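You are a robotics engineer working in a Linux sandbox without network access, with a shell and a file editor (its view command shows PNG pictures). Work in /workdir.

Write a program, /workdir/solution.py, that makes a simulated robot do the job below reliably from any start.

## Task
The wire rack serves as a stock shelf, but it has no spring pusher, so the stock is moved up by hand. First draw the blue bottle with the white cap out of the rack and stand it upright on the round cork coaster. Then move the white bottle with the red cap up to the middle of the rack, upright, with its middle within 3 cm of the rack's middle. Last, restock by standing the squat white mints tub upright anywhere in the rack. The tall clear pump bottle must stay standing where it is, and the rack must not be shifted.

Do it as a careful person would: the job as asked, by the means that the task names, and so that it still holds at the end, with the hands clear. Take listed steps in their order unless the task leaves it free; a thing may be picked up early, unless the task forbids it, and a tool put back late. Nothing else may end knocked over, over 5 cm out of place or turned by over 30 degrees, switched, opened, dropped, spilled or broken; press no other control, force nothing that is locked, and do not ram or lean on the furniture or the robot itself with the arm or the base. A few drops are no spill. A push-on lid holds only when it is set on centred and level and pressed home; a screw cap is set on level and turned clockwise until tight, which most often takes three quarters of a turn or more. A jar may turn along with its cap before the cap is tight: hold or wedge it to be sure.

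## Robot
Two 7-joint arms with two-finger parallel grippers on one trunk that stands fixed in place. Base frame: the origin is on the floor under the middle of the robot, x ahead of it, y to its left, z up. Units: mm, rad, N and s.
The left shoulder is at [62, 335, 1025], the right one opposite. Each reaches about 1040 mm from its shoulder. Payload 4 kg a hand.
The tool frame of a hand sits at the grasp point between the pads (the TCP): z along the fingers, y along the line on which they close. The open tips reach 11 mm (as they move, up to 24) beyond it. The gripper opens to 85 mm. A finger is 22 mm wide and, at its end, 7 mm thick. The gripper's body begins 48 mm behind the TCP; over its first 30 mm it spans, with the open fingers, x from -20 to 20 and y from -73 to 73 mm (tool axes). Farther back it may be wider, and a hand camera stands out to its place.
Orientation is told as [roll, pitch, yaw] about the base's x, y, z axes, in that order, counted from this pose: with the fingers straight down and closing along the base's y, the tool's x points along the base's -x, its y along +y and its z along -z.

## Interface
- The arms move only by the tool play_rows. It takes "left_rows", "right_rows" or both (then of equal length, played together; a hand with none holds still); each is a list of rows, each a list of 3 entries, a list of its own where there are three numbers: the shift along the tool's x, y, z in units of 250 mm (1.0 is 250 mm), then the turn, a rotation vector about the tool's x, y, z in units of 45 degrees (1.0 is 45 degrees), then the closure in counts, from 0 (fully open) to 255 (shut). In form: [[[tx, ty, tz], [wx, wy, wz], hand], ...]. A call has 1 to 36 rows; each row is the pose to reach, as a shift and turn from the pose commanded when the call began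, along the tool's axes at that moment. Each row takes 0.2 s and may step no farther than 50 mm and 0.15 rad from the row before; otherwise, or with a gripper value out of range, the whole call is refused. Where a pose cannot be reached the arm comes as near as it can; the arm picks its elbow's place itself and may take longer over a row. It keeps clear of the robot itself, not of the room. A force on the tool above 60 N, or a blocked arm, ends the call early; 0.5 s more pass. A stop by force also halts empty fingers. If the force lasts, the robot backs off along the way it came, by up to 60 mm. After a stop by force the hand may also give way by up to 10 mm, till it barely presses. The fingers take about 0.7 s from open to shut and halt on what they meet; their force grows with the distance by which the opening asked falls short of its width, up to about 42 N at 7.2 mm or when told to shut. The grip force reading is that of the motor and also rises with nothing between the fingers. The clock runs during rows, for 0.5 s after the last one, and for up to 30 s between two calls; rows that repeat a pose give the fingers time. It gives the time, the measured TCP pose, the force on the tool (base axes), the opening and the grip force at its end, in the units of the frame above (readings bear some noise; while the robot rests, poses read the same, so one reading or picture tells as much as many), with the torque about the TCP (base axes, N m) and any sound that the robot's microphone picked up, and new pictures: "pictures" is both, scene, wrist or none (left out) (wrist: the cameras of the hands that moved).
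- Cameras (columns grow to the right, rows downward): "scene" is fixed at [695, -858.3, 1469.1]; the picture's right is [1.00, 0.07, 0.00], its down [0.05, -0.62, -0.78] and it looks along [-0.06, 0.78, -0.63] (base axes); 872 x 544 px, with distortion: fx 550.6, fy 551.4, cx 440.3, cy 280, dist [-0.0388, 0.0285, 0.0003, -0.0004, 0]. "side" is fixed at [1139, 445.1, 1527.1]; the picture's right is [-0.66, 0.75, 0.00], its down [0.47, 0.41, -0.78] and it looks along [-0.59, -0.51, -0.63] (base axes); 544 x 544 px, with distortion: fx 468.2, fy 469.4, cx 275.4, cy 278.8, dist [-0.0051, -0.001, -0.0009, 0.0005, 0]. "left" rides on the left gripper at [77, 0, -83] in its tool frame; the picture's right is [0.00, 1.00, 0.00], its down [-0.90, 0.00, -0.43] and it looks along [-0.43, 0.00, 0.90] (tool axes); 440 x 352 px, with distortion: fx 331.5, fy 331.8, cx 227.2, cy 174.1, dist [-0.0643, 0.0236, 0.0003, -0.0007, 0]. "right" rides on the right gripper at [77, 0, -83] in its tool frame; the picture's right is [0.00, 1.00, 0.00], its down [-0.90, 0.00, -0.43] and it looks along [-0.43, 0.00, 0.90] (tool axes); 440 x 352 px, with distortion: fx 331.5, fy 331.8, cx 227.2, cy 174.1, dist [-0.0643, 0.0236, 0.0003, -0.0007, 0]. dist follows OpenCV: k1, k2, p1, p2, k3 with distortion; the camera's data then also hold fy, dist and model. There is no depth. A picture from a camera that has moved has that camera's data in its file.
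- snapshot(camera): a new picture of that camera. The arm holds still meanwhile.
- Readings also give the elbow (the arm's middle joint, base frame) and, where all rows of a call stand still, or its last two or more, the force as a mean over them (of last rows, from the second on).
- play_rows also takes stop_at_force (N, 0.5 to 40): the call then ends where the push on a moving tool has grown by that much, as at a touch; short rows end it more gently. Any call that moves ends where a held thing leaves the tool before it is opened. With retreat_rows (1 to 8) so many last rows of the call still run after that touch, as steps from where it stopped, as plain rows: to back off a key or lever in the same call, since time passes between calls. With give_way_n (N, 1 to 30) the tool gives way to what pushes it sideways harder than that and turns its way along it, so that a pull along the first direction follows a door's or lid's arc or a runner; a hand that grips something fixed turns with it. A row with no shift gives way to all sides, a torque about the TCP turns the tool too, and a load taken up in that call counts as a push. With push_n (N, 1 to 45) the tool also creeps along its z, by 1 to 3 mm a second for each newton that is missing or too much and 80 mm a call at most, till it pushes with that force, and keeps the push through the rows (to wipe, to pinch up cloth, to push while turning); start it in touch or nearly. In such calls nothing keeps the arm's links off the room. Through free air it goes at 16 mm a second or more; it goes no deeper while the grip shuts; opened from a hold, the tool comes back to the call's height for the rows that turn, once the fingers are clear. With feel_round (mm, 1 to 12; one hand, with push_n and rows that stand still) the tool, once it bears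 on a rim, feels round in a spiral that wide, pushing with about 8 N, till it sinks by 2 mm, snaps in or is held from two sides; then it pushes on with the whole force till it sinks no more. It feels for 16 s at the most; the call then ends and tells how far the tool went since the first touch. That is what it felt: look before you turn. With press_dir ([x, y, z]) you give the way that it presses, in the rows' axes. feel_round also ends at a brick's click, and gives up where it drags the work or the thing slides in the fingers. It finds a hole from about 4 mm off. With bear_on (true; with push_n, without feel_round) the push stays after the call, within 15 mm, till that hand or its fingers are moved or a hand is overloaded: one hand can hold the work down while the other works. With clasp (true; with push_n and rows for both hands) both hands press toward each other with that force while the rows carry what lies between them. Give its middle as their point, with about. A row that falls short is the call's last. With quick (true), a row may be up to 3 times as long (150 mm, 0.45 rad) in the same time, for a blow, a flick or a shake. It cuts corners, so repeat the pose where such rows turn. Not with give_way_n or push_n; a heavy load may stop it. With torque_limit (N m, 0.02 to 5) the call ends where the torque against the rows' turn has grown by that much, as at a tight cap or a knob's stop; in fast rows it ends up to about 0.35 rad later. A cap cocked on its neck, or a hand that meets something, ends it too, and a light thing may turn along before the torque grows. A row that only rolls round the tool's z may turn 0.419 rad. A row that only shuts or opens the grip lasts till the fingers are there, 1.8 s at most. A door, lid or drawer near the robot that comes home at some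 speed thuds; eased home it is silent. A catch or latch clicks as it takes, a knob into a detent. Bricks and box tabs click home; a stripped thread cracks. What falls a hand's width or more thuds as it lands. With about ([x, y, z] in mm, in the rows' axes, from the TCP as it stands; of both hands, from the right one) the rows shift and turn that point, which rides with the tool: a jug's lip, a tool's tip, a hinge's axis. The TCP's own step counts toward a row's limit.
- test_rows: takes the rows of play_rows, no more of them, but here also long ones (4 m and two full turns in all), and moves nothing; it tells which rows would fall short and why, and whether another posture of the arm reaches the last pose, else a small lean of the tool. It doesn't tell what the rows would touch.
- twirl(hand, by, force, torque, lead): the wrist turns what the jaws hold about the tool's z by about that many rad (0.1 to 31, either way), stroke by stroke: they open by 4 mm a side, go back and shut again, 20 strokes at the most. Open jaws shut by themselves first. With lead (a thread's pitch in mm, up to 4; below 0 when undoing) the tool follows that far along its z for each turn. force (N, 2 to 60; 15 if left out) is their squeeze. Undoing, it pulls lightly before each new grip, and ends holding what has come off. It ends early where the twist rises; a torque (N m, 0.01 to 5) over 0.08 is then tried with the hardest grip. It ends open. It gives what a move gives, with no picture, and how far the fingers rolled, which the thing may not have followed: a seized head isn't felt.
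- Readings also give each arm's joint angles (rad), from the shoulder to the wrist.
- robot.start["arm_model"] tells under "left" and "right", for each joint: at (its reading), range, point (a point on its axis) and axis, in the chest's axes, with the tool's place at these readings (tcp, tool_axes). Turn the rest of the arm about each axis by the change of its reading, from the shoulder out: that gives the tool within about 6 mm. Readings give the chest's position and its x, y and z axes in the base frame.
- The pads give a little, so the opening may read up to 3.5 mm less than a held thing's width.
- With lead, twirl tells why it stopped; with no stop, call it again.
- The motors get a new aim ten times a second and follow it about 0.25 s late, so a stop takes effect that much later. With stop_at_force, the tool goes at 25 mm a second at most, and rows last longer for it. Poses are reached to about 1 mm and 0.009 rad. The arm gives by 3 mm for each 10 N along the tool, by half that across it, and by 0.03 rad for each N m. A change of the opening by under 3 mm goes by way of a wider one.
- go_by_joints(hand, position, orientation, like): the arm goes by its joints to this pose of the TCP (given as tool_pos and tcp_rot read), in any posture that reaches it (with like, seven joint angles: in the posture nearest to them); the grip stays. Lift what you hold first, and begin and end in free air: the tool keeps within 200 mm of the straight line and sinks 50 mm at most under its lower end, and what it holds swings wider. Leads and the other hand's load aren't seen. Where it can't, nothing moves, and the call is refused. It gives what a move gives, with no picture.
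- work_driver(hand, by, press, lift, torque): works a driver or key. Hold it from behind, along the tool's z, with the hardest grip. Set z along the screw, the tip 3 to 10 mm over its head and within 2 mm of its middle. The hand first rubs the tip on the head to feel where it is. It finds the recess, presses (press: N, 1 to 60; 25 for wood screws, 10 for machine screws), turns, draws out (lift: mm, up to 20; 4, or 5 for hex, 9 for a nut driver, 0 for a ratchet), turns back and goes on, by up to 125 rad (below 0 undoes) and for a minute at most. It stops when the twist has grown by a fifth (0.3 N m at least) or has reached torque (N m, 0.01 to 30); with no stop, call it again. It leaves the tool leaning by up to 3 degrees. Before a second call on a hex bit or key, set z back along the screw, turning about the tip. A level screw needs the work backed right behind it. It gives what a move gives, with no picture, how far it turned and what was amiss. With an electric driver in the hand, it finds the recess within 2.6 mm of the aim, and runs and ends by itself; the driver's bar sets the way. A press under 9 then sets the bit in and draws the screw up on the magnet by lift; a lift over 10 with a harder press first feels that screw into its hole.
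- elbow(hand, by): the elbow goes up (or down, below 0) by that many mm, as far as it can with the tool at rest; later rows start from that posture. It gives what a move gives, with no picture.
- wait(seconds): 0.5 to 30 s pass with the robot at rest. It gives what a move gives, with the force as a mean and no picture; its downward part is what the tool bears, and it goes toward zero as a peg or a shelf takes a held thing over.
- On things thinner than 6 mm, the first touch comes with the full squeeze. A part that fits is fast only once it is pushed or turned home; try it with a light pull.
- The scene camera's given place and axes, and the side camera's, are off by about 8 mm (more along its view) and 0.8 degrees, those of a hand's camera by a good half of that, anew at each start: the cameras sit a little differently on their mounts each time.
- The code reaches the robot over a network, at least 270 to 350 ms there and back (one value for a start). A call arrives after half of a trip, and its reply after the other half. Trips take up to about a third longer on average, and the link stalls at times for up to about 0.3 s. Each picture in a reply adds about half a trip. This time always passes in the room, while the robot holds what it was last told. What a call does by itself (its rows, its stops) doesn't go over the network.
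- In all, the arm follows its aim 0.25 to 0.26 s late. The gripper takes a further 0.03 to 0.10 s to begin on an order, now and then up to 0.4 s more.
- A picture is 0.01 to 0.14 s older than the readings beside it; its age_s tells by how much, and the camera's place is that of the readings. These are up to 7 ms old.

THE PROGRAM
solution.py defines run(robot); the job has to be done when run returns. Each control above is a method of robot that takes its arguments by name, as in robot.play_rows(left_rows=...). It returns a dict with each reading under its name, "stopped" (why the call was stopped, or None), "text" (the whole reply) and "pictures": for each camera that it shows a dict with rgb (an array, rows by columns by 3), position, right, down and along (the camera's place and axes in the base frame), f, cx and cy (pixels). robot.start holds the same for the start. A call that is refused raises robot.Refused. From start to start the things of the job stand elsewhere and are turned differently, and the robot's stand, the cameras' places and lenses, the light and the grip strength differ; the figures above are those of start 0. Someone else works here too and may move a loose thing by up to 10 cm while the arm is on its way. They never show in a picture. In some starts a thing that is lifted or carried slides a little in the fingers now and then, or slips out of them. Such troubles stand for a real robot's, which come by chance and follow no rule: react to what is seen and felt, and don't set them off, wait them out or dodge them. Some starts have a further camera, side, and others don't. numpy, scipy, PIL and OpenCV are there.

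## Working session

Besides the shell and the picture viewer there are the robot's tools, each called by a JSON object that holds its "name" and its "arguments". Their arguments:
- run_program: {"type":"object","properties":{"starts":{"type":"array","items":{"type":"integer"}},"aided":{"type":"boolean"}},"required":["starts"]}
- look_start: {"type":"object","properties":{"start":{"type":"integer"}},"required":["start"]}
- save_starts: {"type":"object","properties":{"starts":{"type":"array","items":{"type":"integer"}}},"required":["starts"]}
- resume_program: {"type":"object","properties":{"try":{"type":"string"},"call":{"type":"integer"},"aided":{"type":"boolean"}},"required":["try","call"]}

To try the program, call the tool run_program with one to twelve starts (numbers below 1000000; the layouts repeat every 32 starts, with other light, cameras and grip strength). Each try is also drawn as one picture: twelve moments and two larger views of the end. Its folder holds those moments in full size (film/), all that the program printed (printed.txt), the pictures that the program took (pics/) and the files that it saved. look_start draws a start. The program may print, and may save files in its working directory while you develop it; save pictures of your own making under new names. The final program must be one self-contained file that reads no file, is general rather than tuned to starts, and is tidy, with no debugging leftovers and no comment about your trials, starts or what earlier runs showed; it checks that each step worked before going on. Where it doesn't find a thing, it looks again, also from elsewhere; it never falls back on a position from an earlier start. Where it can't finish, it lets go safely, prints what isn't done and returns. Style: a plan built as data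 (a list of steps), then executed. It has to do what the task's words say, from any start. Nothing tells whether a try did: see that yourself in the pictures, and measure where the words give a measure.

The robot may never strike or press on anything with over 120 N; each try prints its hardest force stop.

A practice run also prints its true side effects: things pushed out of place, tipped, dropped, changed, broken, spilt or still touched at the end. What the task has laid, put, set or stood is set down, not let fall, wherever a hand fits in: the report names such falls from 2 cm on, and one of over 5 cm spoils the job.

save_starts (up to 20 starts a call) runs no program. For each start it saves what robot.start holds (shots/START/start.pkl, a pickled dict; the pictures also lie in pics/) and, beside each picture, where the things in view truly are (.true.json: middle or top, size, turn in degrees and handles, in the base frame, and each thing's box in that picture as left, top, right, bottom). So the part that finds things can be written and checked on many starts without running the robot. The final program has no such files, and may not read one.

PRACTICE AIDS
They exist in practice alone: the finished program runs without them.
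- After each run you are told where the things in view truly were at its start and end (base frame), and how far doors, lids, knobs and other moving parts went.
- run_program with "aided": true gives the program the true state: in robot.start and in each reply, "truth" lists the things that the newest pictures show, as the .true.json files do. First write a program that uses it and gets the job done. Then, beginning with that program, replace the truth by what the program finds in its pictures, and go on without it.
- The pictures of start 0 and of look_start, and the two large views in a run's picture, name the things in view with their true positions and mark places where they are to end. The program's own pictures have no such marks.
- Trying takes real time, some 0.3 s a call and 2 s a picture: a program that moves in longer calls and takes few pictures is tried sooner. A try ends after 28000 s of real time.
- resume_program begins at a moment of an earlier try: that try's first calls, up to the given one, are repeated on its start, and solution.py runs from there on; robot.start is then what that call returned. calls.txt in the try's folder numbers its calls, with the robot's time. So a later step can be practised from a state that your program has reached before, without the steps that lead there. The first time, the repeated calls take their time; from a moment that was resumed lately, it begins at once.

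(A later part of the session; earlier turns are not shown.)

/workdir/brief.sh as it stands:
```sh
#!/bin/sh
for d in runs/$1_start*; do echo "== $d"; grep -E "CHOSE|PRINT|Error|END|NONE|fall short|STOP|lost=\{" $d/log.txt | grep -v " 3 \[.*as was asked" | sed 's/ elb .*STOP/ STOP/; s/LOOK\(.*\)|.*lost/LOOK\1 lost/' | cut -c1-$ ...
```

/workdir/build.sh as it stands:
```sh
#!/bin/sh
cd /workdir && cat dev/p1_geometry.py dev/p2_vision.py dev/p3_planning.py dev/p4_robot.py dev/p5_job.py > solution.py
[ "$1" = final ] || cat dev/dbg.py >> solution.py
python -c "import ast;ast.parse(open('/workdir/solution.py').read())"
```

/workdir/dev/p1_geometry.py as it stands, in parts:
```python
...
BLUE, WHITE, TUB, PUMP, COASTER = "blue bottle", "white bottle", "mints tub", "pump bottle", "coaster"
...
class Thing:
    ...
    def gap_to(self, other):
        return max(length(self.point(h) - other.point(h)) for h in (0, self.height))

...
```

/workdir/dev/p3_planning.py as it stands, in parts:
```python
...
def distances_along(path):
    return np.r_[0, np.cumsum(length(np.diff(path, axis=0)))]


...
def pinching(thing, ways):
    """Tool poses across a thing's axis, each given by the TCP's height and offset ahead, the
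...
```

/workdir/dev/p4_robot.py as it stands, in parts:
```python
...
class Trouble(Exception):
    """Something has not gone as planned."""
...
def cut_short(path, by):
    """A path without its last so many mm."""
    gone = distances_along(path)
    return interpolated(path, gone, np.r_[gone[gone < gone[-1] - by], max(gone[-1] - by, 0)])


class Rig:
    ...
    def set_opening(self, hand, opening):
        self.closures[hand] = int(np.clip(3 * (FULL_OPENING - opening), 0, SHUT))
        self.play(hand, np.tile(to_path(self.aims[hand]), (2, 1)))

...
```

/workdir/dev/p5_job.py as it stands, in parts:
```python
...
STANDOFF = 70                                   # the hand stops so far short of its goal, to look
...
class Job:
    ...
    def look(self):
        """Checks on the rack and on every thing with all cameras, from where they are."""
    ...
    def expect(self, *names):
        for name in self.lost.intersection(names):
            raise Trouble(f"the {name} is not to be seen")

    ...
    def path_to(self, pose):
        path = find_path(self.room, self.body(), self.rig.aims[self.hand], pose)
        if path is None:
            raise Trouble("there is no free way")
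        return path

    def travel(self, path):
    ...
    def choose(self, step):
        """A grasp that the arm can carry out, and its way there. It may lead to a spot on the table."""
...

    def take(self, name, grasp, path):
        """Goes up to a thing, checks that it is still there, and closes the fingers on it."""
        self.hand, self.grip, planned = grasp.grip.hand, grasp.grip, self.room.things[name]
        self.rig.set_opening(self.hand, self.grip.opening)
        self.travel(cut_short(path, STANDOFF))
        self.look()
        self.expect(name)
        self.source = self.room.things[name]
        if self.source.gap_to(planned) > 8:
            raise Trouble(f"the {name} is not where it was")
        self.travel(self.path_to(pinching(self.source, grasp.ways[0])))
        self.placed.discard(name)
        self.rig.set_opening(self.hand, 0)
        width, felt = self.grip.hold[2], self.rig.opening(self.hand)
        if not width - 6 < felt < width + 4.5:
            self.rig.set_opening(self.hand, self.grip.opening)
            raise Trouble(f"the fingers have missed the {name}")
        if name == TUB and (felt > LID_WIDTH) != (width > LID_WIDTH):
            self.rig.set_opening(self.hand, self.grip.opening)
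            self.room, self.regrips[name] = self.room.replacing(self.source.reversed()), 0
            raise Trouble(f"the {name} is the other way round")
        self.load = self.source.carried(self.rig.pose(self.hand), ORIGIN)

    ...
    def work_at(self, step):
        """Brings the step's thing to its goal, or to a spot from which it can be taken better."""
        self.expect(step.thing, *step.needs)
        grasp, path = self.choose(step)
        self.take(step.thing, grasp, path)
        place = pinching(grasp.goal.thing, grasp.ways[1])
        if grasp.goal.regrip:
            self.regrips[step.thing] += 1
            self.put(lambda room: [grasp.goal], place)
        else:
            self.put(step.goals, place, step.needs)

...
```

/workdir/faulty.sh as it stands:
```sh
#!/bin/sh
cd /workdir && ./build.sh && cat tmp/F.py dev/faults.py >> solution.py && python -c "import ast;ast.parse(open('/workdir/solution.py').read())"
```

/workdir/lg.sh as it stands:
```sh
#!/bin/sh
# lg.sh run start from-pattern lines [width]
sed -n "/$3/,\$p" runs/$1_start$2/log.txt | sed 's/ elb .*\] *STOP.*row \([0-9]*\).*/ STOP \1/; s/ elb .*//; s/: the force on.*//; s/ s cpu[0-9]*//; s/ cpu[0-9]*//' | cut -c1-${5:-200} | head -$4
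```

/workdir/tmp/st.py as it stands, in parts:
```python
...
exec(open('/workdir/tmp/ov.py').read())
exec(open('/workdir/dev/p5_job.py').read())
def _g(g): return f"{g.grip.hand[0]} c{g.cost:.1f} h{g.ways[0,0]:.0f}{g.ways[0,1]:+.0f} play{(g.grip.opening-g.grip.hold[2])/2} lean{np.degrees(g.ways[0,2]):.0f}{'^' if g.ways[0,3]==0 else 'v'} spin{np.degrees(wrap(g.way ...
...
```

```bash
cd /workdir; grep -E "LOOK|PRINT|CHOSE|found|NONE|fall short" runs/016_start193/log.txt | sed -n '8,$p' | sed 's/ elb .*STOP/ STOP/; s/LOOK.*\(mi[0-9][^|]*\)|/LOOK \1/; s/LOOK.*|/LOOK/; s/blue\[.*pump[^ ]* *[^m]*mint/mint/; s/coas\[.*lost/lost/' | cut -c1-160 | head -70;  for s in 199 205 223; do grep -E "PRINT|CHOSE" runs/016_start$s/log.txt | cut -c1-150; done
```

```text
[38 96s cpu71] CHOSE mints tub r c3.6 h54-9 play9.0 lean76^ spin[ -9.8 -84.8] goal[ 680.  -589.5  793.5] 15.8s
[45 138s cpu74] LOOK mi0.88/2.4 co0.43/4.2  mint[ 721 -489    0]t0 err[ 0.5 -0.5  0. ]/0 lost=
[56 165s cpu83] LOOK mi0.82/3.2 H1.9 bl0.87/1.1 wh0.68/1.8 pu0.71/2.5 co0.43/4.1  mint[ 680 -572   72]t86 err[-0.5 -1.   0.9]/-1 lost=
[62 178s cpu90] LOOK mi0.72/1.5 H0.4 bl0.87/1.2 wh0.69/1.7 pu0.71/2.5 co0.43/4.2  mint[ 680 -590   26]t90 err[ 0.1 -0.6  0.1]/-0 lost=
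[67 187s cpu95] LOOK mi0.74/4.2 co0.43/4.3  mint[ 677 -588   26]t90 err[-0.1 -0.9  1.1]/2 lost=
[75 212s cpu105] LOOK mi0.92/2.1 co0.39/3.2  mint[ 677 -588   26]t90 err[-0.1 -0.9  1.1]/2 lost=
[76 212s cpu114] CHOSE mints tub r c4.4 h8-9 play9.0 lean127v spin[-90.3 116.5] goal[ 680. -560.  829.] 8.9s
[82 236s cpu118] LOOK mi0.92/1.7 co0.41/4.2  mint[ 677 -588   26]t90 err[-0.1 -0.9  1.1]/2 lost=
[91 258s cpu126] LOOK mi0.79/3.0 H1.6 bl0.87/1.2 wh0.69/1.7 pu0.7/2.5 co0.43/4.3  mint[ 681 -559  106]t168 err[ 0.2 -0.9 -1.4]/2 lost=
[97 269s cpu132] LOOK mi0.72/1.4 H0.4 bl0.87/1.1 wh0.69/1.7 pu0.71/2.5 co0.43/4.4  mint[ 680 -560   60]t180 err[ 0.4 -0.8 -2. ]/2 lost=
[102 278s cpu134] LOOK mi0.79/0.9 co0.41/4.5  mint[ 680 -560   60]t180 err[ 0.4 -0.8 -1. ]/-0 lost=
[110 294s cpu141] LOOK mi0.31/0.4 co0.4/3.9  mint[ 680 -560   60]t180 err[ 0.4 -0.8 -1. ]/-0 lost=
[110 294s cpu141] PRINT FAKE flipped
[128 348s cpu149]   found ('blue bottle', array([ 701.8, -204.6,  767.5])) 0.7 1.3s
[128 348s cpu152]   found ('white bottle', array([ 843.3, -205.2,  767.6])) 0.69 2.4s
[128 348s cpu161]   found ('pump bottle', array([ 828.2, -287.2,  769.9])) 0.68 8.3s
[128 348s cpu167]   found ('mints tub', array([ 680. , -560.6,  765. ])) 0.82 4.1s
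[128 348s cpu169]   found ('coaster', array([801.6, 241.9, 768. ])) 0.38 0.1s
[128 348s cpu173] LOOK mi0.81/0.1 co0.38/0.2  mint[ 681 -560    0]t0 err[ 0.5 -0.5 -9. ]/-180 lost=
[129 348s cpu193] CHOSE mints tub r c2.5 h54-2 play9.0 lean26^ spin[15.6 15.8] goal[ 774.2 -122.9  778. ] 20.4s
[135 383s cpu206]   found ('mints tub', array([ 677.6, -559.4,  759.5])) 0.49 3.9s
[135 383s cpu207] LOOK mi0.78/0.5  mint[ 677 -559   -9]t3 err[ -1.5  -0.5 -17.8]/-177 lost=
[135 383s cpu207] PRINT Trouble: the mints tub is not where it was
[139 383s cpu212] LOOK mi0.78/0.1 co0.43/3.0  mint[ 677 -559   -9]t3 err[ -1.5  -0.5 -17.8]/-177 lost=
[146 415s cpu225]   found ('mints tub', array([ 679.5, -559.9,  764.7])) 0.81 0.5s
[146 415s cpu225] LOOK mi0.8/0.1  mint[ 682 -560    0]t0 err[ 1.5 -1.2 -9. ]/-180 lost=
[147 415s cpu246] CHOSE mints tub r c2.5 h54-2 play9.0 lean25^ spin[17.2 17.2] goal[ 774.4 -123.   778. ] 20.3s
[153 453s cpu251]   found ('mints tub', array([ 677.5, -559.3,  759.3])) 0.48 1.7s
[153 453s cpu251] LOOK mi0.78/0.5  mint[ 677 -559   -9]t3 err[ -1.7  -0.4 -18. ]/-177 lost=
[153 453s cpu251] PRINT Trouble: the mints tub is not where it was
[157 453s cpu253] LOOK mi0.78/0.1 co0.43/3.0  mint[ 677 -559   -9]t3 err[ -1.7  -0.4 -18. ]/-177 lost=
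[164 472s cpu259]   found ('mints tub', array([ 679.5, -560. ,  764.7])) 0.81 0.6s
[164 472s cpu259] LOOK mi0.8/0.1  mint[ 682 -560    0]t0 err[ 1.5 -1.4 -9. ]/-180 lost=
[165 472s cpu274] CHOSE mints tub r c2.5 h54-2 play9.0 lean25^ spin[16.5 16.6] goal[ 774.4 -123.   778. ] 14.5s
[171 499s cpu288]   found ('mints tub', array([ 677.5, -559.4,  759.2])) 0.48 4.8s
[171 499s cpu288] LOOK mi0.78/0.5  mint[ 677 -559   -9]t3 err[ -1.6  -0.5 -18. ]/-177 lost=
[171 499s cpu288] PRINT Trouble: the mints tub is not where it was
[175 499s cpu291] LOOK mi0.78/0.1 co0.44/3.0  mint[ 677 -559   -9]t3 err[ -1.6  -0.5 -18. ]/-177 lost=
[182 527s cpu301]   found ('mints tub', array([ 679.6, -559.7,  764.7])) 0.8 0.6s
[182 527s cpu302] LOOK mi0.8/0.0  mint[ 682 -560    0]t0 err[ 1.5 -1.2 -9. ]/-180 lost=
[183 527s cpu327] CHOSE mints tub r c2.5 h53-3 play9.0 lean24^ spin[17.6 18. ] goal[ 774.3 -122.9  778. ] 25.4s
[189 565s cpu340]   found ('mints tub', array([ 677.7, -559.2,  759.4])) 0.49 4.0s
[189 565s cpu341] LOOK mi0.79/0.4  mint[ 677 -559   -9]t2 err[ -1.6  -0.5 -18. ]/-178 lost=
[189 565s cpu341] PRINT Trouble: the mints tub is not where it was
[193 565s cpu346] LOOK mi0.79/0.1 co0.43/3.0  mint[ 677 -559   -9]t2 err[ -1.6  -0.5 -18. ]/-178 lost=
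[200 596s cpu359]   found ('mints tub', array([ 679.5, -559.6,  764.6])) 0.8 1.1s
[200 596s cpu359] LOOK mi0.8/0.1  mint[ 681 -560    0]t0 err[ 1.5 -1.2 -9. ]/-180 lost=
[201 596s cpu380] CHOSE mints tub r c2.5 h54-2 play9.0 lean25^ spin[16.6 17. ] goal[ 774.2 -122.9  778. ] 20.5s
[207 634s cpu387]   found ('mints tub', array([ 677.8, -559.4,  759.4])) 0.51 2.1s
[207 634s cpu387] LOOK mi0.79/0.5  mint[ 678 -559   -9]t2 err[ -1.6  -0.5 -17.9]/-178 lost=
[207 634s cpu387] PRINT Trouble: the mints tub is not where it was
[211 634s cpu392] LOOK mi0.78/0.1 co0.44/3.1  mint[ 678 -559   -9]t2 err[ -1.6  -0.5 -17.9]/-178 lost=
[218 659s cpu405]   found ('mints tub', array([ 679.6, -559.8,  764.7])) 0.8 1.4s
[218 659s cpu405] LOOK mi0.8/0.1  mint[ 682 -560    0]t0 err[ 1.5 -1.3 -9. ]/-180 lost=
[219 659s cpu426] CHOSE mints tub r c2.5 h53-2 play9.0 lean25^ spin[17.3 17.5] goal[ 774.4 -122.9  778. ] 20.9s
[225 697s cpu436]   found ('mints tub', array([ 677.5, -559.4,  759.3])) 0.48 5.1s
[225 697s cpu437] LOOK mi0.78/0.5  mint[ 677 -559   -9]t2 err[ -1.6  -0.4 -18. ]/-178 lost=
[225 697s cpu437] PRINT Trouble: the mints tub is not where it was
[229 697s cpu440] LOOK mi0.78/0.1 co0.43/3.0  mint[ 677 -559   -9]t2 err[ -1.6  -0.4 -18. ]/-178 lost=
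[236 722s cpu453]   found ('mints tub', array([ 679.5, -560. ,  764.7])) 0.81 1.4s
[236 722s cpu454] LOOK mi0.8/0.1  mint[ 682 -561    0]t0 err[ 1.6 -1.5 -9. ]/-180 lost=
[237 722s cpu467] CHOSE mints tub r c2.5 h54-2 play9.0 lean25^ spin[18.1 18.8] goal[ 774.3 -123.   778. ] 12.5s
[243 755s cpu473]   found ('mints tub', array([ 677.9, -559.3,  759.6])) 0.52 2.0s
[243 755s cpu473] LOOK mi0.78/0.4  mint[ 678 -559   -9]t2 err[ -1.4  -0.5 -17.7]/-178 lost=
[243 755s cpu473] PRINT Trouble: the mints tub is not where it was
[247 755s cpu479] LOOK mi0.78/0.1 co0.44/3.0  mint[ 678 -559   -9]t2 err[ -1.4  -0.5 -17.7]/-178 lost=
[254 780s cpu493]   found ('mints tub', array([ 679.6, -559.7,  764.7])) 0.8 1.7s
[254 780s cpu493] LOOK mi0.8/0.1  mint[ 681 -560    0]t0 err[ 1.5 -1.3 -9. ]/-180 lost=
[255 780s cpu513] CHOSE mints tub r c2.5 h53-2 play9.0 lean25^ spin[16.5 16.7] goal[ 774.3 -122.9  778. ] 19.6s
[261 817s cpu518]   found ('mints tub', array([ 677.7, -559.4,  759.3])) 0.49 1.7s
[18 48s cpu50] CHOSE blue bottle l c2.0 h129-1 play9.0 lean43^ spin[-22.4 -24.6] goal[832.9 309.7 774. ] 16.4s
[49 140s cpu85] CHOSE white bottle l c1.8 h128-0 play9.0 lean43^ spin[-5.7 -4.9] goal[821.  114.2 778. ] 11.2s
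[79 222s cpu134] CHOSE mints tub r c3.6 h56-2 play9.0 lean29^ spin[10.5 22.8] goal[818.8  32.3 778. ] 18.5s
[89 277s cpu146] PRINT FAKE drop at [ 766.6 -184.8  911.9]
[91 280s cpu146] PRINT Trouble: the mints tub has slipped out of the fingers
[118 338s cpu193] CHOSE mints tub r c3.6 h58+1 play9.0 lean28^ spin[28.1 48.9] goal[818.6  32.9 778. ] 22.5s
[37 95s cpu68] CHOSE blue bottle l c1.7 h128-0 play9.0 lean41^ spin[2.1 1.8] goal[840.7 522.7 774. ] 11.6s
[74 204s cpu119] CHOSE white bottle l c1.7 h127-0 play9.0 lean43^ spin[-0.9 -0.6] goal[821.2 187.8 778. ] 19.4s
[84 257s cpu129] PRINT FAKE drop at [879.3 118.8 915. ]
[111 302s cpu175] CHOSE mints tub l c3.6 h56+3 play9.0 lean30^ spin[-38.6 -54.8] goal[819.   91.8 778. ] 22.0s
[122 363s cpu188] PRINT FAKE drop at [765.3 -42.4 960.5]
[124 366s cpu188] PRINT Trouble: the mints tub has slipped out of the fingers
[154 437s cpu237] CHOSE mints tub l c3.9 h57-1 play9.0 lean24v spin[-71.1 -59.3] goal[819.1  92.  778. ] 16.0s
[36 92s cpu61] CHOSE blue bottle l c1.8 h125-1 play9.0 lean45^ spin[-3.1 -3.1] goal[792.2 342.7 774. ] 11.9s
[46 146s cpu67] PRINT FAKE drop at [ 799.8   17.2 1046.1]
[48 150s cpu67] PRINT Trouble: the blue bottle has slipped out of the fingers
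[75 213s cpu113] CHOSE blue bottle l c2.0 h129-2 play9.0 lean38^ spin[9.7 9.7] goal[793.1 343.8 774. ] 19.3s
[105 312s cpu159] CHOSE white bottle r c1.9 h127-1 play9.0 lean47^ spin[0.1 0.6] goal[ 872.6 -199.7  778. ] 13.9s
[135 399s cpu210] CHOSE mints tub r c5.0 h60+0 play9.0 lean34^ spin[ 47.1 -25.3] goal[ 874.4 -117.6  778. ] 19.3s
```

```bash
cd /workdir && grep -E "LOOK|PRINT|CHOSE|found|place|STOP" runs/016_start223/log.txt | sed -n '/\[75 /,/CHOSE white/p' | sed 's/ elb .*STOP/ STOP/; s/whit\[.*coas/coas/' | cut -c1-250;  grep -E "LOOK" runs/016_start223/log.txt | head -1 | sed 's/.*coas/coas/'
```

```text
[75 213s cpu113] CHOSE blue bottle l c2.0 h129-2 play9.0 lean38^ spin[9.7 9.7] goal[793.1 343.8 774. ] 19.3s
[80 250s cpu116] LOOK 3.0s R[ 872.3 -199.9]-1.3/0.73 wh0.86/0.8 pu0.7/3.3 mi0.93/1.3 co0.43/7.1 bl0.67/1.2 | coas[793 349   0]t0 err[1.3 7.2 0. ]/0 blue[810  12   0]t0 err[-0.  -0.2  0.5]/0 lost=
[83 263s cpu118]   place 0.0 [791.2 347.6 901.1]
[88 274s cpu128] LOOK 4.7s R[ 872.4 -199.5]-1.3/0.76 BL0.67/3.1 bl0.74/3.5 H3.1 wh0.85/2.9 pu0.7/3.1 mi0.94/1.5 co0.41/9.3 | coas[793 349   0]t0 err[1.3 7.2 0. ]/0 blue[799 305  55]t1 err[ 0.6 -2.5  0.3]/-0 lost=
[88 274s cpu128]   place 0.0 [790.6 350.6 900.8]
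[90 288s cpu130]    play l 15 3 [790.7, 349.8, 901.4] F [0.2, 0.8, 0.6] op 33.8 STOP stopped in row 14 (left hand): the force on the tool changed by as much as was asked; the commanded pose now lies on the row's line, as far along as t 
[93 288s cpu135] LOOK 4.3s R[ 872.4 -199.5]-1.3/0.76 BL0.68/0.5 bl0.74/3.7 H0.5 wh0.86/2.8 pu0.71/3.0 mi0.93/1.4 co0.43/6.9 | coas[793 349   0]t0 err[1.3 7.2 0. ]/0 blue[793 349   6]t0 err[ 1.1 -2.1 -0.1]/-1 lost=
[97 295s cpu139] LOOK 3.9s R[ 872.5 -199.4]-1.3/0.75 wh0.86/3.0 pu0.7/3.0 mi0.93/1.4 co0.34/8.1 bl0.6/3.9 | coas[793 349   0]t0 err[1.3 7.2 0. ]/0 blue[793 349   6]t0 err[ 1.1 -3.1  0.9]/0 lost=
[104 312s cpu145] LOOK 5.0s R[ 872.6 -199.7]-1.3/0.72 wh0.83/1.0 pu0.76/2.7 mi0.9/1.2 co0.56/6.6 bl0.88/2.4 | coas[793 345   0]t0 err[0.7 2.6 0. ]/0 blue[793 349   6]t0 err[ 1.1 -3.1  0.9]/0 lost=
[105 312s cpu159] CHOSE white bottle r c1.9 h127-1 play9.0 lean47^ spin[0.1 0.6] goal[ 872.6 -199.7  778. ] 13.9s
coas[792 343   0]t0 err[0.2 0.7 0. ]/0 lost=
```

```bash
cd /workdir && python - <<'EOF'
p5='dev/p5_job.py'
s=open(p5).read(); a=s.index("    def take(self, name, grasp, path):"); b=s.index("        self.placed.discard(name)\n")
s=s[:a]+'''    def approach(self, step):
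        """Goes up to a step's thing until a look from close by bears out the plan. Gives the grasp."""
        for _ in range(3):
            self.expect(step.thing, *step.needs)
            planned = self.room.things[step.thing]
            grasp, path = self.choose(step)
            if self.hand not in (None, grasp.grip.hand):
                break
            self.hand, self.grip = grasp.grip.hand, grasp.grip
            self.rig.set_opening(self.hand, self.grip.opening)
            if distances_along(path)[-1] > STANDOFF + 15:
                self.travel(cut_short(path, STANDOFF))
            self.look()
            if step.thing not in self.lost and self.room.things[step.thing].gap_to(planned) < 8:
                return grasp
        raise Trouble(f"the {step.thing} is not where it was")

    def take(self, name, grasp):
        """Closes the fingers on a thing, and checks by their opening that they hold it as meant."""
        self.source = self.room.things[name]
        self.travel(self.path_to(pinching(self.source, grasp.ways[0])))
'''+s[b:]
s=s.replace("""        self.expect(step.thing, *step.needs)
        grasp, path = self.choose(step)
        self.take(step.thing, grasp, path)
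""","""        grasp = self.approach(step)
        self.take(step.thing, grasp)
""")
open(p5,'w').write(s)
EOF
cat > tmp/F.py <<'EOF'

FAULTS = {
 225: {'upside': 1},
 236: {('moved', BLUE): (20, -70, 0), ('moved', WHITE): (-30, -60, 0), ('moved', TUB): (-60, -60, 0)},
}
EOF
./faulty.sh
```

```text
(no output)
```

{"name": "run_program", "arguments": {"starts": [225,236,209,224,210,220], "aided": true}}

```text
start 225: the program ran to its end; ended at 606 s after 231 calls; force stops 0; side effects: none; picture: runs/017_start225/film.png
truly, at the start (base frame, mm): hand lotion bottle middle [702.0, -204.0, 825.0], turned -90.0 degrees; coaster top [799.0, 242.0, 774.0], turned -141.0 degrees; lens cleaner bottle middle [842.0, -204.0, 825.0], turned -90.0 degrees; wire rack top [772.0, -204.0, 778.0], turned -90.0 degrees; mints tub middle [720.0, -489.0, 794.0], turned -90.0 degrees; hand gel bottle middle [827.0, -286.0, 848.0], turned -90.0 degrees; hand lotion cap middle [702.0, -204.0, 892.0], turned -90.0 degrees
truly, at the end (base frame, mm): hand lotion bottle middle [702.0, -204.0, 825.0], turned -90.0 degrees; coaster top [799.0, 242.0, 774.0], turned -141.0 degrees; lens cleaner bottle middle [840.0, -204.0, 825.0], turned -90.0 degrees; wire rack top [770.0, -204.0, 778.0], turned -90.0 degrees; mints tub middle [771.0, -108.0, 804.0], turned -36.0 degrees; hand gel bottle middle [827.0, -286.0, 848.0], turned -90.0 degrees; gel pump middle [827.0, -278.0, 961.0], slid to -0.0 (shut 0.0, open 14.0); hand lotion cap middle [702.0, -204.0, 892.0], turned -90.0 degrees; gel pump collar middle [827.0, -286.0, 860.0], turned -90.0 degrees
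truly, parts that move: gel pump slides from 0 (shut) to 14 (open) mm: -0 at the start, -0 to -0 on the way, -0 at the end
Trouble: the mints tub is not to be seen
Trouble: the mints tub is the other way round
Not done: stand the blue bottle on the coaster
Not done: move the white bottle to the middle of the rack

start 236: the program ran to its end; ended at 358 s after 139 calls; force stops 0; side effects: none; picture: runs/017_start236/film.png
truly, at the start (base frame, mm): hand lotion bottle middle [752.0, 170.0, 825.0], turned -90.0 degrees; coaster top [702.0, 643.0, 774.0], turned 116.0 degrees; lens cleaner bottle middle [892.0, 170.0, 825.0], turned -90.0 degrees; wire rack top [822.0, 170.0, 778.0], turned -90.0 degrees; mints tub middle [770.0, -115.0, 794.0], turned -90.0 degrees; hand gel bottle middle [877.0, 250.0, 849.0], turned -90.0 degrees; hand lotion cap middle [752.0, 170.0, 892.0], turned -90.0 degrees
truly, at the end (base frame, mm): hand lotion bottle middle [701.0, 644.0, 831.0], turned -90.0 degrees; coaster top [702.0, 643.0, 774.0], turned 116.0 degrees; lens cleaner bottle middle [822.0, 171.0, 836.0], turned -90.0 degrees; wire rack top [822.0, 170.0, 778.0], turned -90.0 degrees; mints tub middle [821.0, 75.0, 805.0], turned -102.0 degrees; hand gel bottle middle [877.0, 250.0, 849.0], turned -90.0 degrees; hand lotion cap middle [701.0, 644.0, 898.0], turned -90.0 degrees; gel pump middle [877.0, 255.0, 962.0], slid to -0.0 (shut 0.0, open 14.0)
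truly, parts that move: gel pump slides from 0 (shut) to 14 (open) mm: -0 at the start, -0 to -0 on the way, -0 at the end; latch of network plug A turns from 0 (shut) to 4 (open) degrees: -0 at the start, -0 to -0 on the way, -0 at the end

start 209: the program ran to its end; ended at 331 s after 124 calls; force stops 0; side effects: none; picture: runs/017_start209/film.png
truly, at the start (base frame, mm): hand lotion bottle middle [752.0, -263.0, 825.0], turned -90.0 degrees; coaster top [781.0, 173.0, 774.0], turned 94.0 degrees; lens cleaner bottle middle [940.0, -291.0, 827.0], turned -91.0 degrees; wire rack top [817.0, -205.0, 778.0], turned -90.0 degrees; mints tub middle [770.0, -498.0, 794.0], turned -90.0 degrees; hand gel bottle middle [876.0, -283.0, 848.0], turned -96.0 degrees; hand lotion cap middle [752.0, -263.0, 892.0], turned -90.0 degrees; mints cap middle [770.0, -498.0, 820.0], turned -90.0 degrees
truly, at the end (base frame, mm): hand lotion bottle middle [782.0, 174.0, 831.0], turned -91.0 degrees; coaster top [781.0, 173.0, 774.0], turned 94.0 degrees; lens cleaner bottle middle [818.0, -205.0, 836.0], turned -87.0 degrees; wire rack top [818.0, -205.0, 778.0], turned -90.0 degrees; mints tub middle [819.0, -109.0, 804.0], turned -85.0 degrees; hand gel bottle middle [876.0, -283.0, 848.0], turned -96.0 degrees; gel pump middle [877.0, -275.0, 961.0], slid to -0.0 (shut 0.0, open 14.0); gel pump collar middle [876.0, -283.0, 860.0], turned -96.0 degrees; hand lotion cap middle [782.0, 174.0, 898.0], turned -91.0 degrees
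truly, parts that move: gel pump slides from 0 (shut) to 14 (open) mm: -0 at the start, -0 to -0 on the way, -0 at the end

start 224: the program ran to its end; ended at 425 s after 165 calls; force stops 0; side effects: none; picture: runs/017_start224/film.png
truly, at the start (base frame, mm): hand lotion bottle middle [702.0, -214.0, 825.0], turned -90.0 degrees; coaster top [633.0, 227.0, 774.0], turned 82.0 degrees; lens cleaner bottle middle [890.0, -242.0, 827.0], turned -91.0 degrees; wire rack top [767.0, -156.0, 778.0], turned -90.0 degrees; mints tub middle [720.0, -449.0, 794.0], turned -90.0 degrees; hand gel bottle middle [827.0, -233.0, 848.0], turned -92.0 degrees; hand lotion cap middle [702.0, -214.0, 892.0], turned -90.0 degrees; mints cap middle [720.0, -449.0, 820.0], turned -90.0 degrees; coaster middle [633.0, 227.0, 771.0], turned 82.0 degrees; gel pump middle [827.0, -226.0, 961.0], slid to -0.0 (shut 0.0, open 14.0); gel pump collar middle [827.0, -233.0, 860.0], turned -92.0 degrees
truly, at the end (base frame, mm): hand lotion bottle middle [631.0, 227.0, 831.0], turned -91.0 degrees; coaster top [633.0, 227.0, 774.0], turned 82.0 degrees; lens cleaner bottle middle [767.0, -154.0, 836.0], turned 26.0 degrees; wire rack top [767.0, -156.0, 778.0], turned -90.0 degrees; mints tub middle [769.0, -59.0, 804.0], turned -88.0 degrees; hand gel bottle middle [824.0, -230.0, 848.0], turned -97.0 degrees; hand lotion cap middle [631.0, 227.0, 898.0], turned -91.0 degrees; gel pump middle [825.0, -222.0, 961.0], slid to -0.0 (shut 0.0, open 14.0); gel pump collar middle [824.0, -230.0, 860.0], turned -97.0 degrees
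truly, parts that move: gel pump slides from 0 (shut) to 14 (open) mm: -0 at the start, -0 to -0 on the way, -0 at the end
Trouble: the white bottle has slipped out of the fingers

start 210: the program ran to its end; ended at 317 s after 124 calls; force stops 0; side effects: none; picture: runs/017_start210/film.png
truly, at the start (base frame, mm): hand lotion bottle middle [752.0, 65.0, 825.0], turned -90.0 degrees; coaster top [843.0, 466.0, 774.0], turned -146.0 degrees; lens cleaner bottle middle [892.0, 65.0, 825.0], turned -90.0 degrees; wire rack top [822.0, -5.0, 778.0], turned -90.0 degrees; mints tub middle [770.0, -220.0, 794.0], turned -90.0 degrees; hand gel bottle middle [887.0, -5.0, 851.0], turned -88.0 degrees; hand lotion cap middle [752.0, 65.0, 892.0], turned -90.0 degrees; mints cap middle [770.0, -220.0, 820.0], turned -90.0 degrees
truly, at the end (base frame, mm): hand lotion bottle middle [843.0, 468.0, 831.0], turned -89.0 degrees; coaster top [843.0, 466.0, 774.0], turned -146.0 degrees; lens cleaner bottle middle [818.0, 15.0, 836.0], turned -80.0 degrees; wire rack top [822.0, -5.0, 778.0], turned -90.0 degrees; mints tub middle [821.0, -87.0, 805.0], turned -91.0 degrees; hand gel bottle middle [887.0, -5.0, 851.0], turned -88.0 degrees; hand lotion cap middle [843.0, 468.0, 898.0], turned -89.0 degrees
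truly, parts that move: gel pump slides from 0 (shut) to 14 (open) mm: -0 at the start, -0 to -0 on the way, -0 at the end; latch of network plug A turns from 0 (shut) to 4 (open) degrees: -0 at the start, -0 to -0 on the way, -0 at the end

start 220: the program ran to its end; ended at 396 s after 158 calls; force stops 0; side effects: none; picture: runs/017_start220/film.png
truly, at the start (base frame, mm): hand lotion bottle middle [760.0, -57.0, 794.0], turned 17.0 degrees; coaster top [883.0, 310.0, 774.0], turned -57.0 degrees; lens cleaner bottle middle [878.0, -58.0, 796.0], turned 7.0 degrees; wire rack top [822.0, -134.0, 778.0], turned -90.0 degrees; mints tub middle [770.0, -419.0, 794.0], turned -90.0 degrees; hand gel bottle middle [876.0, -217.0, 848.0], turned -89.0 degrees; hand lotion cap middle [761.0, 9.0, 789.0], turned 17.0 degrees
truly, at the end (base frame, mm): hand lotion bottle middle [882.0, 310.0, 831.0], turned -120.0 degrees; coaster top [883.0, 310.0, 774.0], turned -57.0 degrees; lens cleaner bottle middle [821.0, -133.0, 836.0], turned -135.0 degrees; wire rack top [822.0, -135.0, 778.0], turned -90.0 degrees; mints tub middle [825.0, -39.0, 804.0], turned -83.0 degrees; hand gel bottle middle [876.0, -218.0, 848.0], turned -89.0 degrees
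truly, parts that move: gel pump slides from 0 (shut) to 14 (open) mm: -0 at the start, -0 to -0 on the way, -0 at the end
```

```bash
cd /workdir; ./lg.sh 017 224 "CHOSE white" 34 330 | sed 's/blue\[[^w]*whit/whit/; s/mint\[.*//'; grep -E "PRINT|CHOSE" runs/017_start225/log.txt runs/017_start209/log.txt runs/017_start220/log.txt| cut -c10-170
```

```text
[54 165s] CHOSE white bottle r c10.3 h149+3 play9.0 lean23^ spin[-17.5 -55.1] goal[ 767.3 -155.5  778. ] 49.7s
[55 199s]    play r 2  [540.0, -419.7, 1190.0] F [0.1, -0.5, -0.1] op 55.4
[56 204s]    play r 16  [882.7, -252.7, 977.8] F [0.4, 0.3, 0.0] op 55.4
[60 204s] LOOK 2.3s R[ 767.  -155.7]-1.3/0.75 bl0.74/0.9 wh0.71/0.7 pu0.66/2.2 miNone/0.0 co0.61/1.2 | whit[ 894 -244    0]t4 err[ 0.3 -1.1 -1.3]/-0 pump[ 828 -234    0]t0 err[ 0.7 -0.7  0. ]/0 
[60 204s]   path L71 c446 top978 min1.2 0.9s ends 34.9 1.2
[61 210s]    play r 3  [892.4, -248.3, 942.7] F [0.5, -0.2, 0.6] op 55.4
[62 212s]    play r 7 5 [886.6, -243.6, 917.4] F [0.8, 0.7, 0.5] op 55.4
[63 214s]    play r 2  [886.6, -243.7, 917.7] F [0.6, 0.2, 0.1] op 36.4
[63 214s]   place 0.2 [ 767.5 -158.1  927.5]
[63 214s]   path L560 cinf top1080 min-15.0 1.9s ends -1.8 13.5
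[64 224s]    play r 36 5 [856.0, -281.9, 1021.2] F [1.0, -0.3, -0.8] op 36.4
[65 226s]    play r 3 5 [858.2, -284.8, 1030.3] F [-0.6, -0.9, 0.3] op 36.4
[66 227s]    play r 13  [859.4, -285.5, 1031.9] F [-0.3, -0.6, 0.6] op 0.0 STOP 2
[66 227s] PRINT Trouble: the white bottle has slipped out of the fingers
[70 227s] LOOK 1.1s R[ 766.9 -155.8]-1.4/0.75 bl0.73/0.9 pu0.66/5.2 mi0.89/2.9 co0.62/1.2 | white bottle'}
[70 227s]   path L470 c475 top1190 min34.4 0.3s ends 34.4 60.0
[71 234s]    play r 17  [540.3, -419.0, 1190.4] F [0.7, -0.2, -0.1] op 0.0
[72 236s]    play r 2  [540.3, -419.1, 1190.5] F [0.4, 1.0, -0.1] op 85.3
[73 238s]    go_b r 0  [539.5, -420.4, 1190.5] F [-0.2, 0.4, 0.2] op 85.3
[77 238s] LOOK 1.3s R[ 767.2 -155.5]-1.3/0.75 bl0.77/0.6 pu0.66/2.7 mi0.88/0.9 co0.54/1.1 | white bottle'}
[78 243s]    go_b l 0  [540.2, 419.8, 1190.5] F [-0.2, -0.3, 0.8] op 85.2
[79 244s]    go_b r 0  [539.6, -420.4, 1190.3] F [0.5, 0.1, -0.3] op 85.3
[82 249s]    play l 11  [557.2, 252.9, 1118.1] F [-0.1, -0.1, 1.0] op 85.2
[84 254s]    play l 20  [728.8, 86.9, 1038.4] F [0.8, -1.0, 0.1] op 85.2
[86 258s]    play l 14  [666.3, -84.0, 1084.9] F [-0.4, 0.1, 0.1] op 85.2
[88 263s]    play l 16  [540.7, 419.9, 1189.3] F [0.2, -0.2, 0.2] op 85.2
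[89 267s]    play r 16  [563.6, -484.2, 1117.9] F [-0.2, -0.4, 0.1] op 85.3
[91 272s]    play r 21  [645.0, -368.2, 1038.6] F [-0.1, 0.0, 0.5] op 85.3
[93 277s]    play r 14  [646.9, -186.3, 1086.1] F [0.2, -0.1, -0.2] op 85.3
[95 280s]    play r 11  [539.7, -421.1, 1189.9] F [-0.2, 0.7, 0.4] op 85.3
[95 280s]   rack [ 766.5 -156. ] -1.3 0.76
[95 280s]   found ('white bottle', array([ 850.9, -307.9,  792.6])) 0.82 0.7s
[95 280s] LOOK 6.5s bl0.75/0.9 pu0.63/1.6 mi0.91/1.9 co0.51/1.6 wh0.82/0.0 | whit[ 851 -308   25]t82 err[ 0.3 -1.1 -0.1]/-0 lost=
[95 280s]   grasps [3.5 3.8 4.  4.  4.2 4.3 5.9 6.2 6.4 6.5] 4.9s
start225/log.txt:[19 55s cpu84] CHOSE mints tub r c3.2 h54-8 play9.0 lean54^ spin[-4.4 89.5] goal[ 680.  -650.5  793.5] 17.0s
start225/log.txt:[54 159s cpu131] CHOSE mints tub r c4.5 h9-9 play9.0 lean104v spin[  85.4 -143.8] goal[ 680. -620.  829.] 14.9s
start225/log.txt:[88 250s cpu148] PRINT FAKE flipped
start225/log.txt:[107 298s cpu174] CHOSE mints tub r c2.5 h54-2 play9.0 lean24^ spin[17.9 17.6] goal[ 773.5 -122.   778. ] 8.2s
start225/log.txt:[113 328s cpu177] PRINT Trouble: the mints tub is not to be seen
start225/log.txt:[125 344s cpu188] CHOSE mints tub r c2.7 h55+2 play9.0 lean16^ spin[48.9 60.3] goal[ 773.8 -108.1  778. ] 7.4s
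start225/log.txt:[135 372s cpu190] PRINT Trouble: the mints tub is the other way round
start225/log.txt:[148 385s cpu215] CHOSE mints tub r c13.8 h8-9 play9.0 lean127v spin[-121.3  -89.8] goal[ 680.  -589.5  793.5]R 20.6s
start225/log.txt:[155 415s cpu235] CHOSE mints tub r c13.8 h7-8 play9.0 lean129v spin[-93.2 -89.9] goal[ 680.  -589.5  793.5]R 18.7s
start225/log.txt:[190 493s cpu268] CHOSE mints tub r c13.9 h22-9 play9.0 lean66^ spin[-88.1 -31. ] goal[680.  40. 768.]R 18.1s
start225/log.txt:[197 525s cpu285] CHOSE mints tub r c9.4 h56-11 play9.0 lean54^ spin[-67.    6.5] goal[ 774.  -107.9  778. ] 14.4s
start225/log.txt:[231 603s cpu298] PRINT Not done: stand the blue bottle on the coaster
start225/log.txt:[231 603s cpu298] PRINT Not done: move the white bottle to the middle of the rack
start209/log.txt:[19 59s cpu79] CHOSE blue bottle r c1.8 h127-1 play9.0 lean45^ spin[15.9 16.2] goal[780.  172.8 774. ] 21.7s
start209/log.txt:[54 164s cpu169] CHOSE white bottle r c21.2 h144+6 play9.0 lean28^ spin[-8.3 -3. ] goal[ 816.8 -204.5  778. ] 52.2s
start209/log.txt:[90 263s cpu192] CHOSE mints tub r c2.7 h55+1 play9.0 lean22^ spin[48.2 51.4] goal[ 819.2 -109.   778. ] 7.9s
start220/log.txt:[19 50s cpu70] CHOSE blue bottle l c6.1 h45-12 play9.0 lean62^ spin[84.6 43.3] goal[881.9 310.1 774. ] 20.6s
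start220/log.txt:[54 167s cpu159] CHOSE white bottle l c20.0 h30-15 play4.0 lean81v spin[43.3 82. ] goal[740. 509. 794.]R 46.7s
start220/log.txt:[89 255s cpu178] CHOSE white bottle l c4.0 h128-11 play9.0 lean86^ spin[79.4 -1.5] goal[ 821.8 -135.7  778. ] 6.6s
start220/log.txt:[124 329s cpu199] CHOSE mints tub r c2.9 h55+2 play9.0 lean25^ spin[43.  51.4] goal[824.4 -39.8 778. ] 8.6s
```

```bash
cd /workdir && ls && cat build.sh && wc -l dev/*.py && cat dev/p1.py
```

```text
brief.sh
build.sh
dev
dev_v1
faulty.sh
lg.sh
log.txt
pics
runs
shots
show.sh
solution.py
start0
tmp
#!/bin/sh
cd /workdir && cat dev/p1_geometry.py dev/p2_vision.py dev/p3_planning.py dev/p4_robot.py dev/p5_job.py > solution.py
[ "$1" = final ] || cat dev/dbg.py >> solution.py
python -c "import ast;ast.parse(open('/workdir/solution.py').read())"
   51 dev/base0.py
   65 dev/dbg.py
   26 dev/e1.py
   17 dev/e2.py
   28 dev/e3.py
   18 dev/e4.py
   53 dev/faults.py
  285 dev/p1_geometry.py
  450 dev/p2_vision.py
  399 dev/p3_planning.py
  122 dev/p4_robot.py
  328 dev/p5_job.py
 1842 totalcat: dev/p1.py: No such file or directory
```

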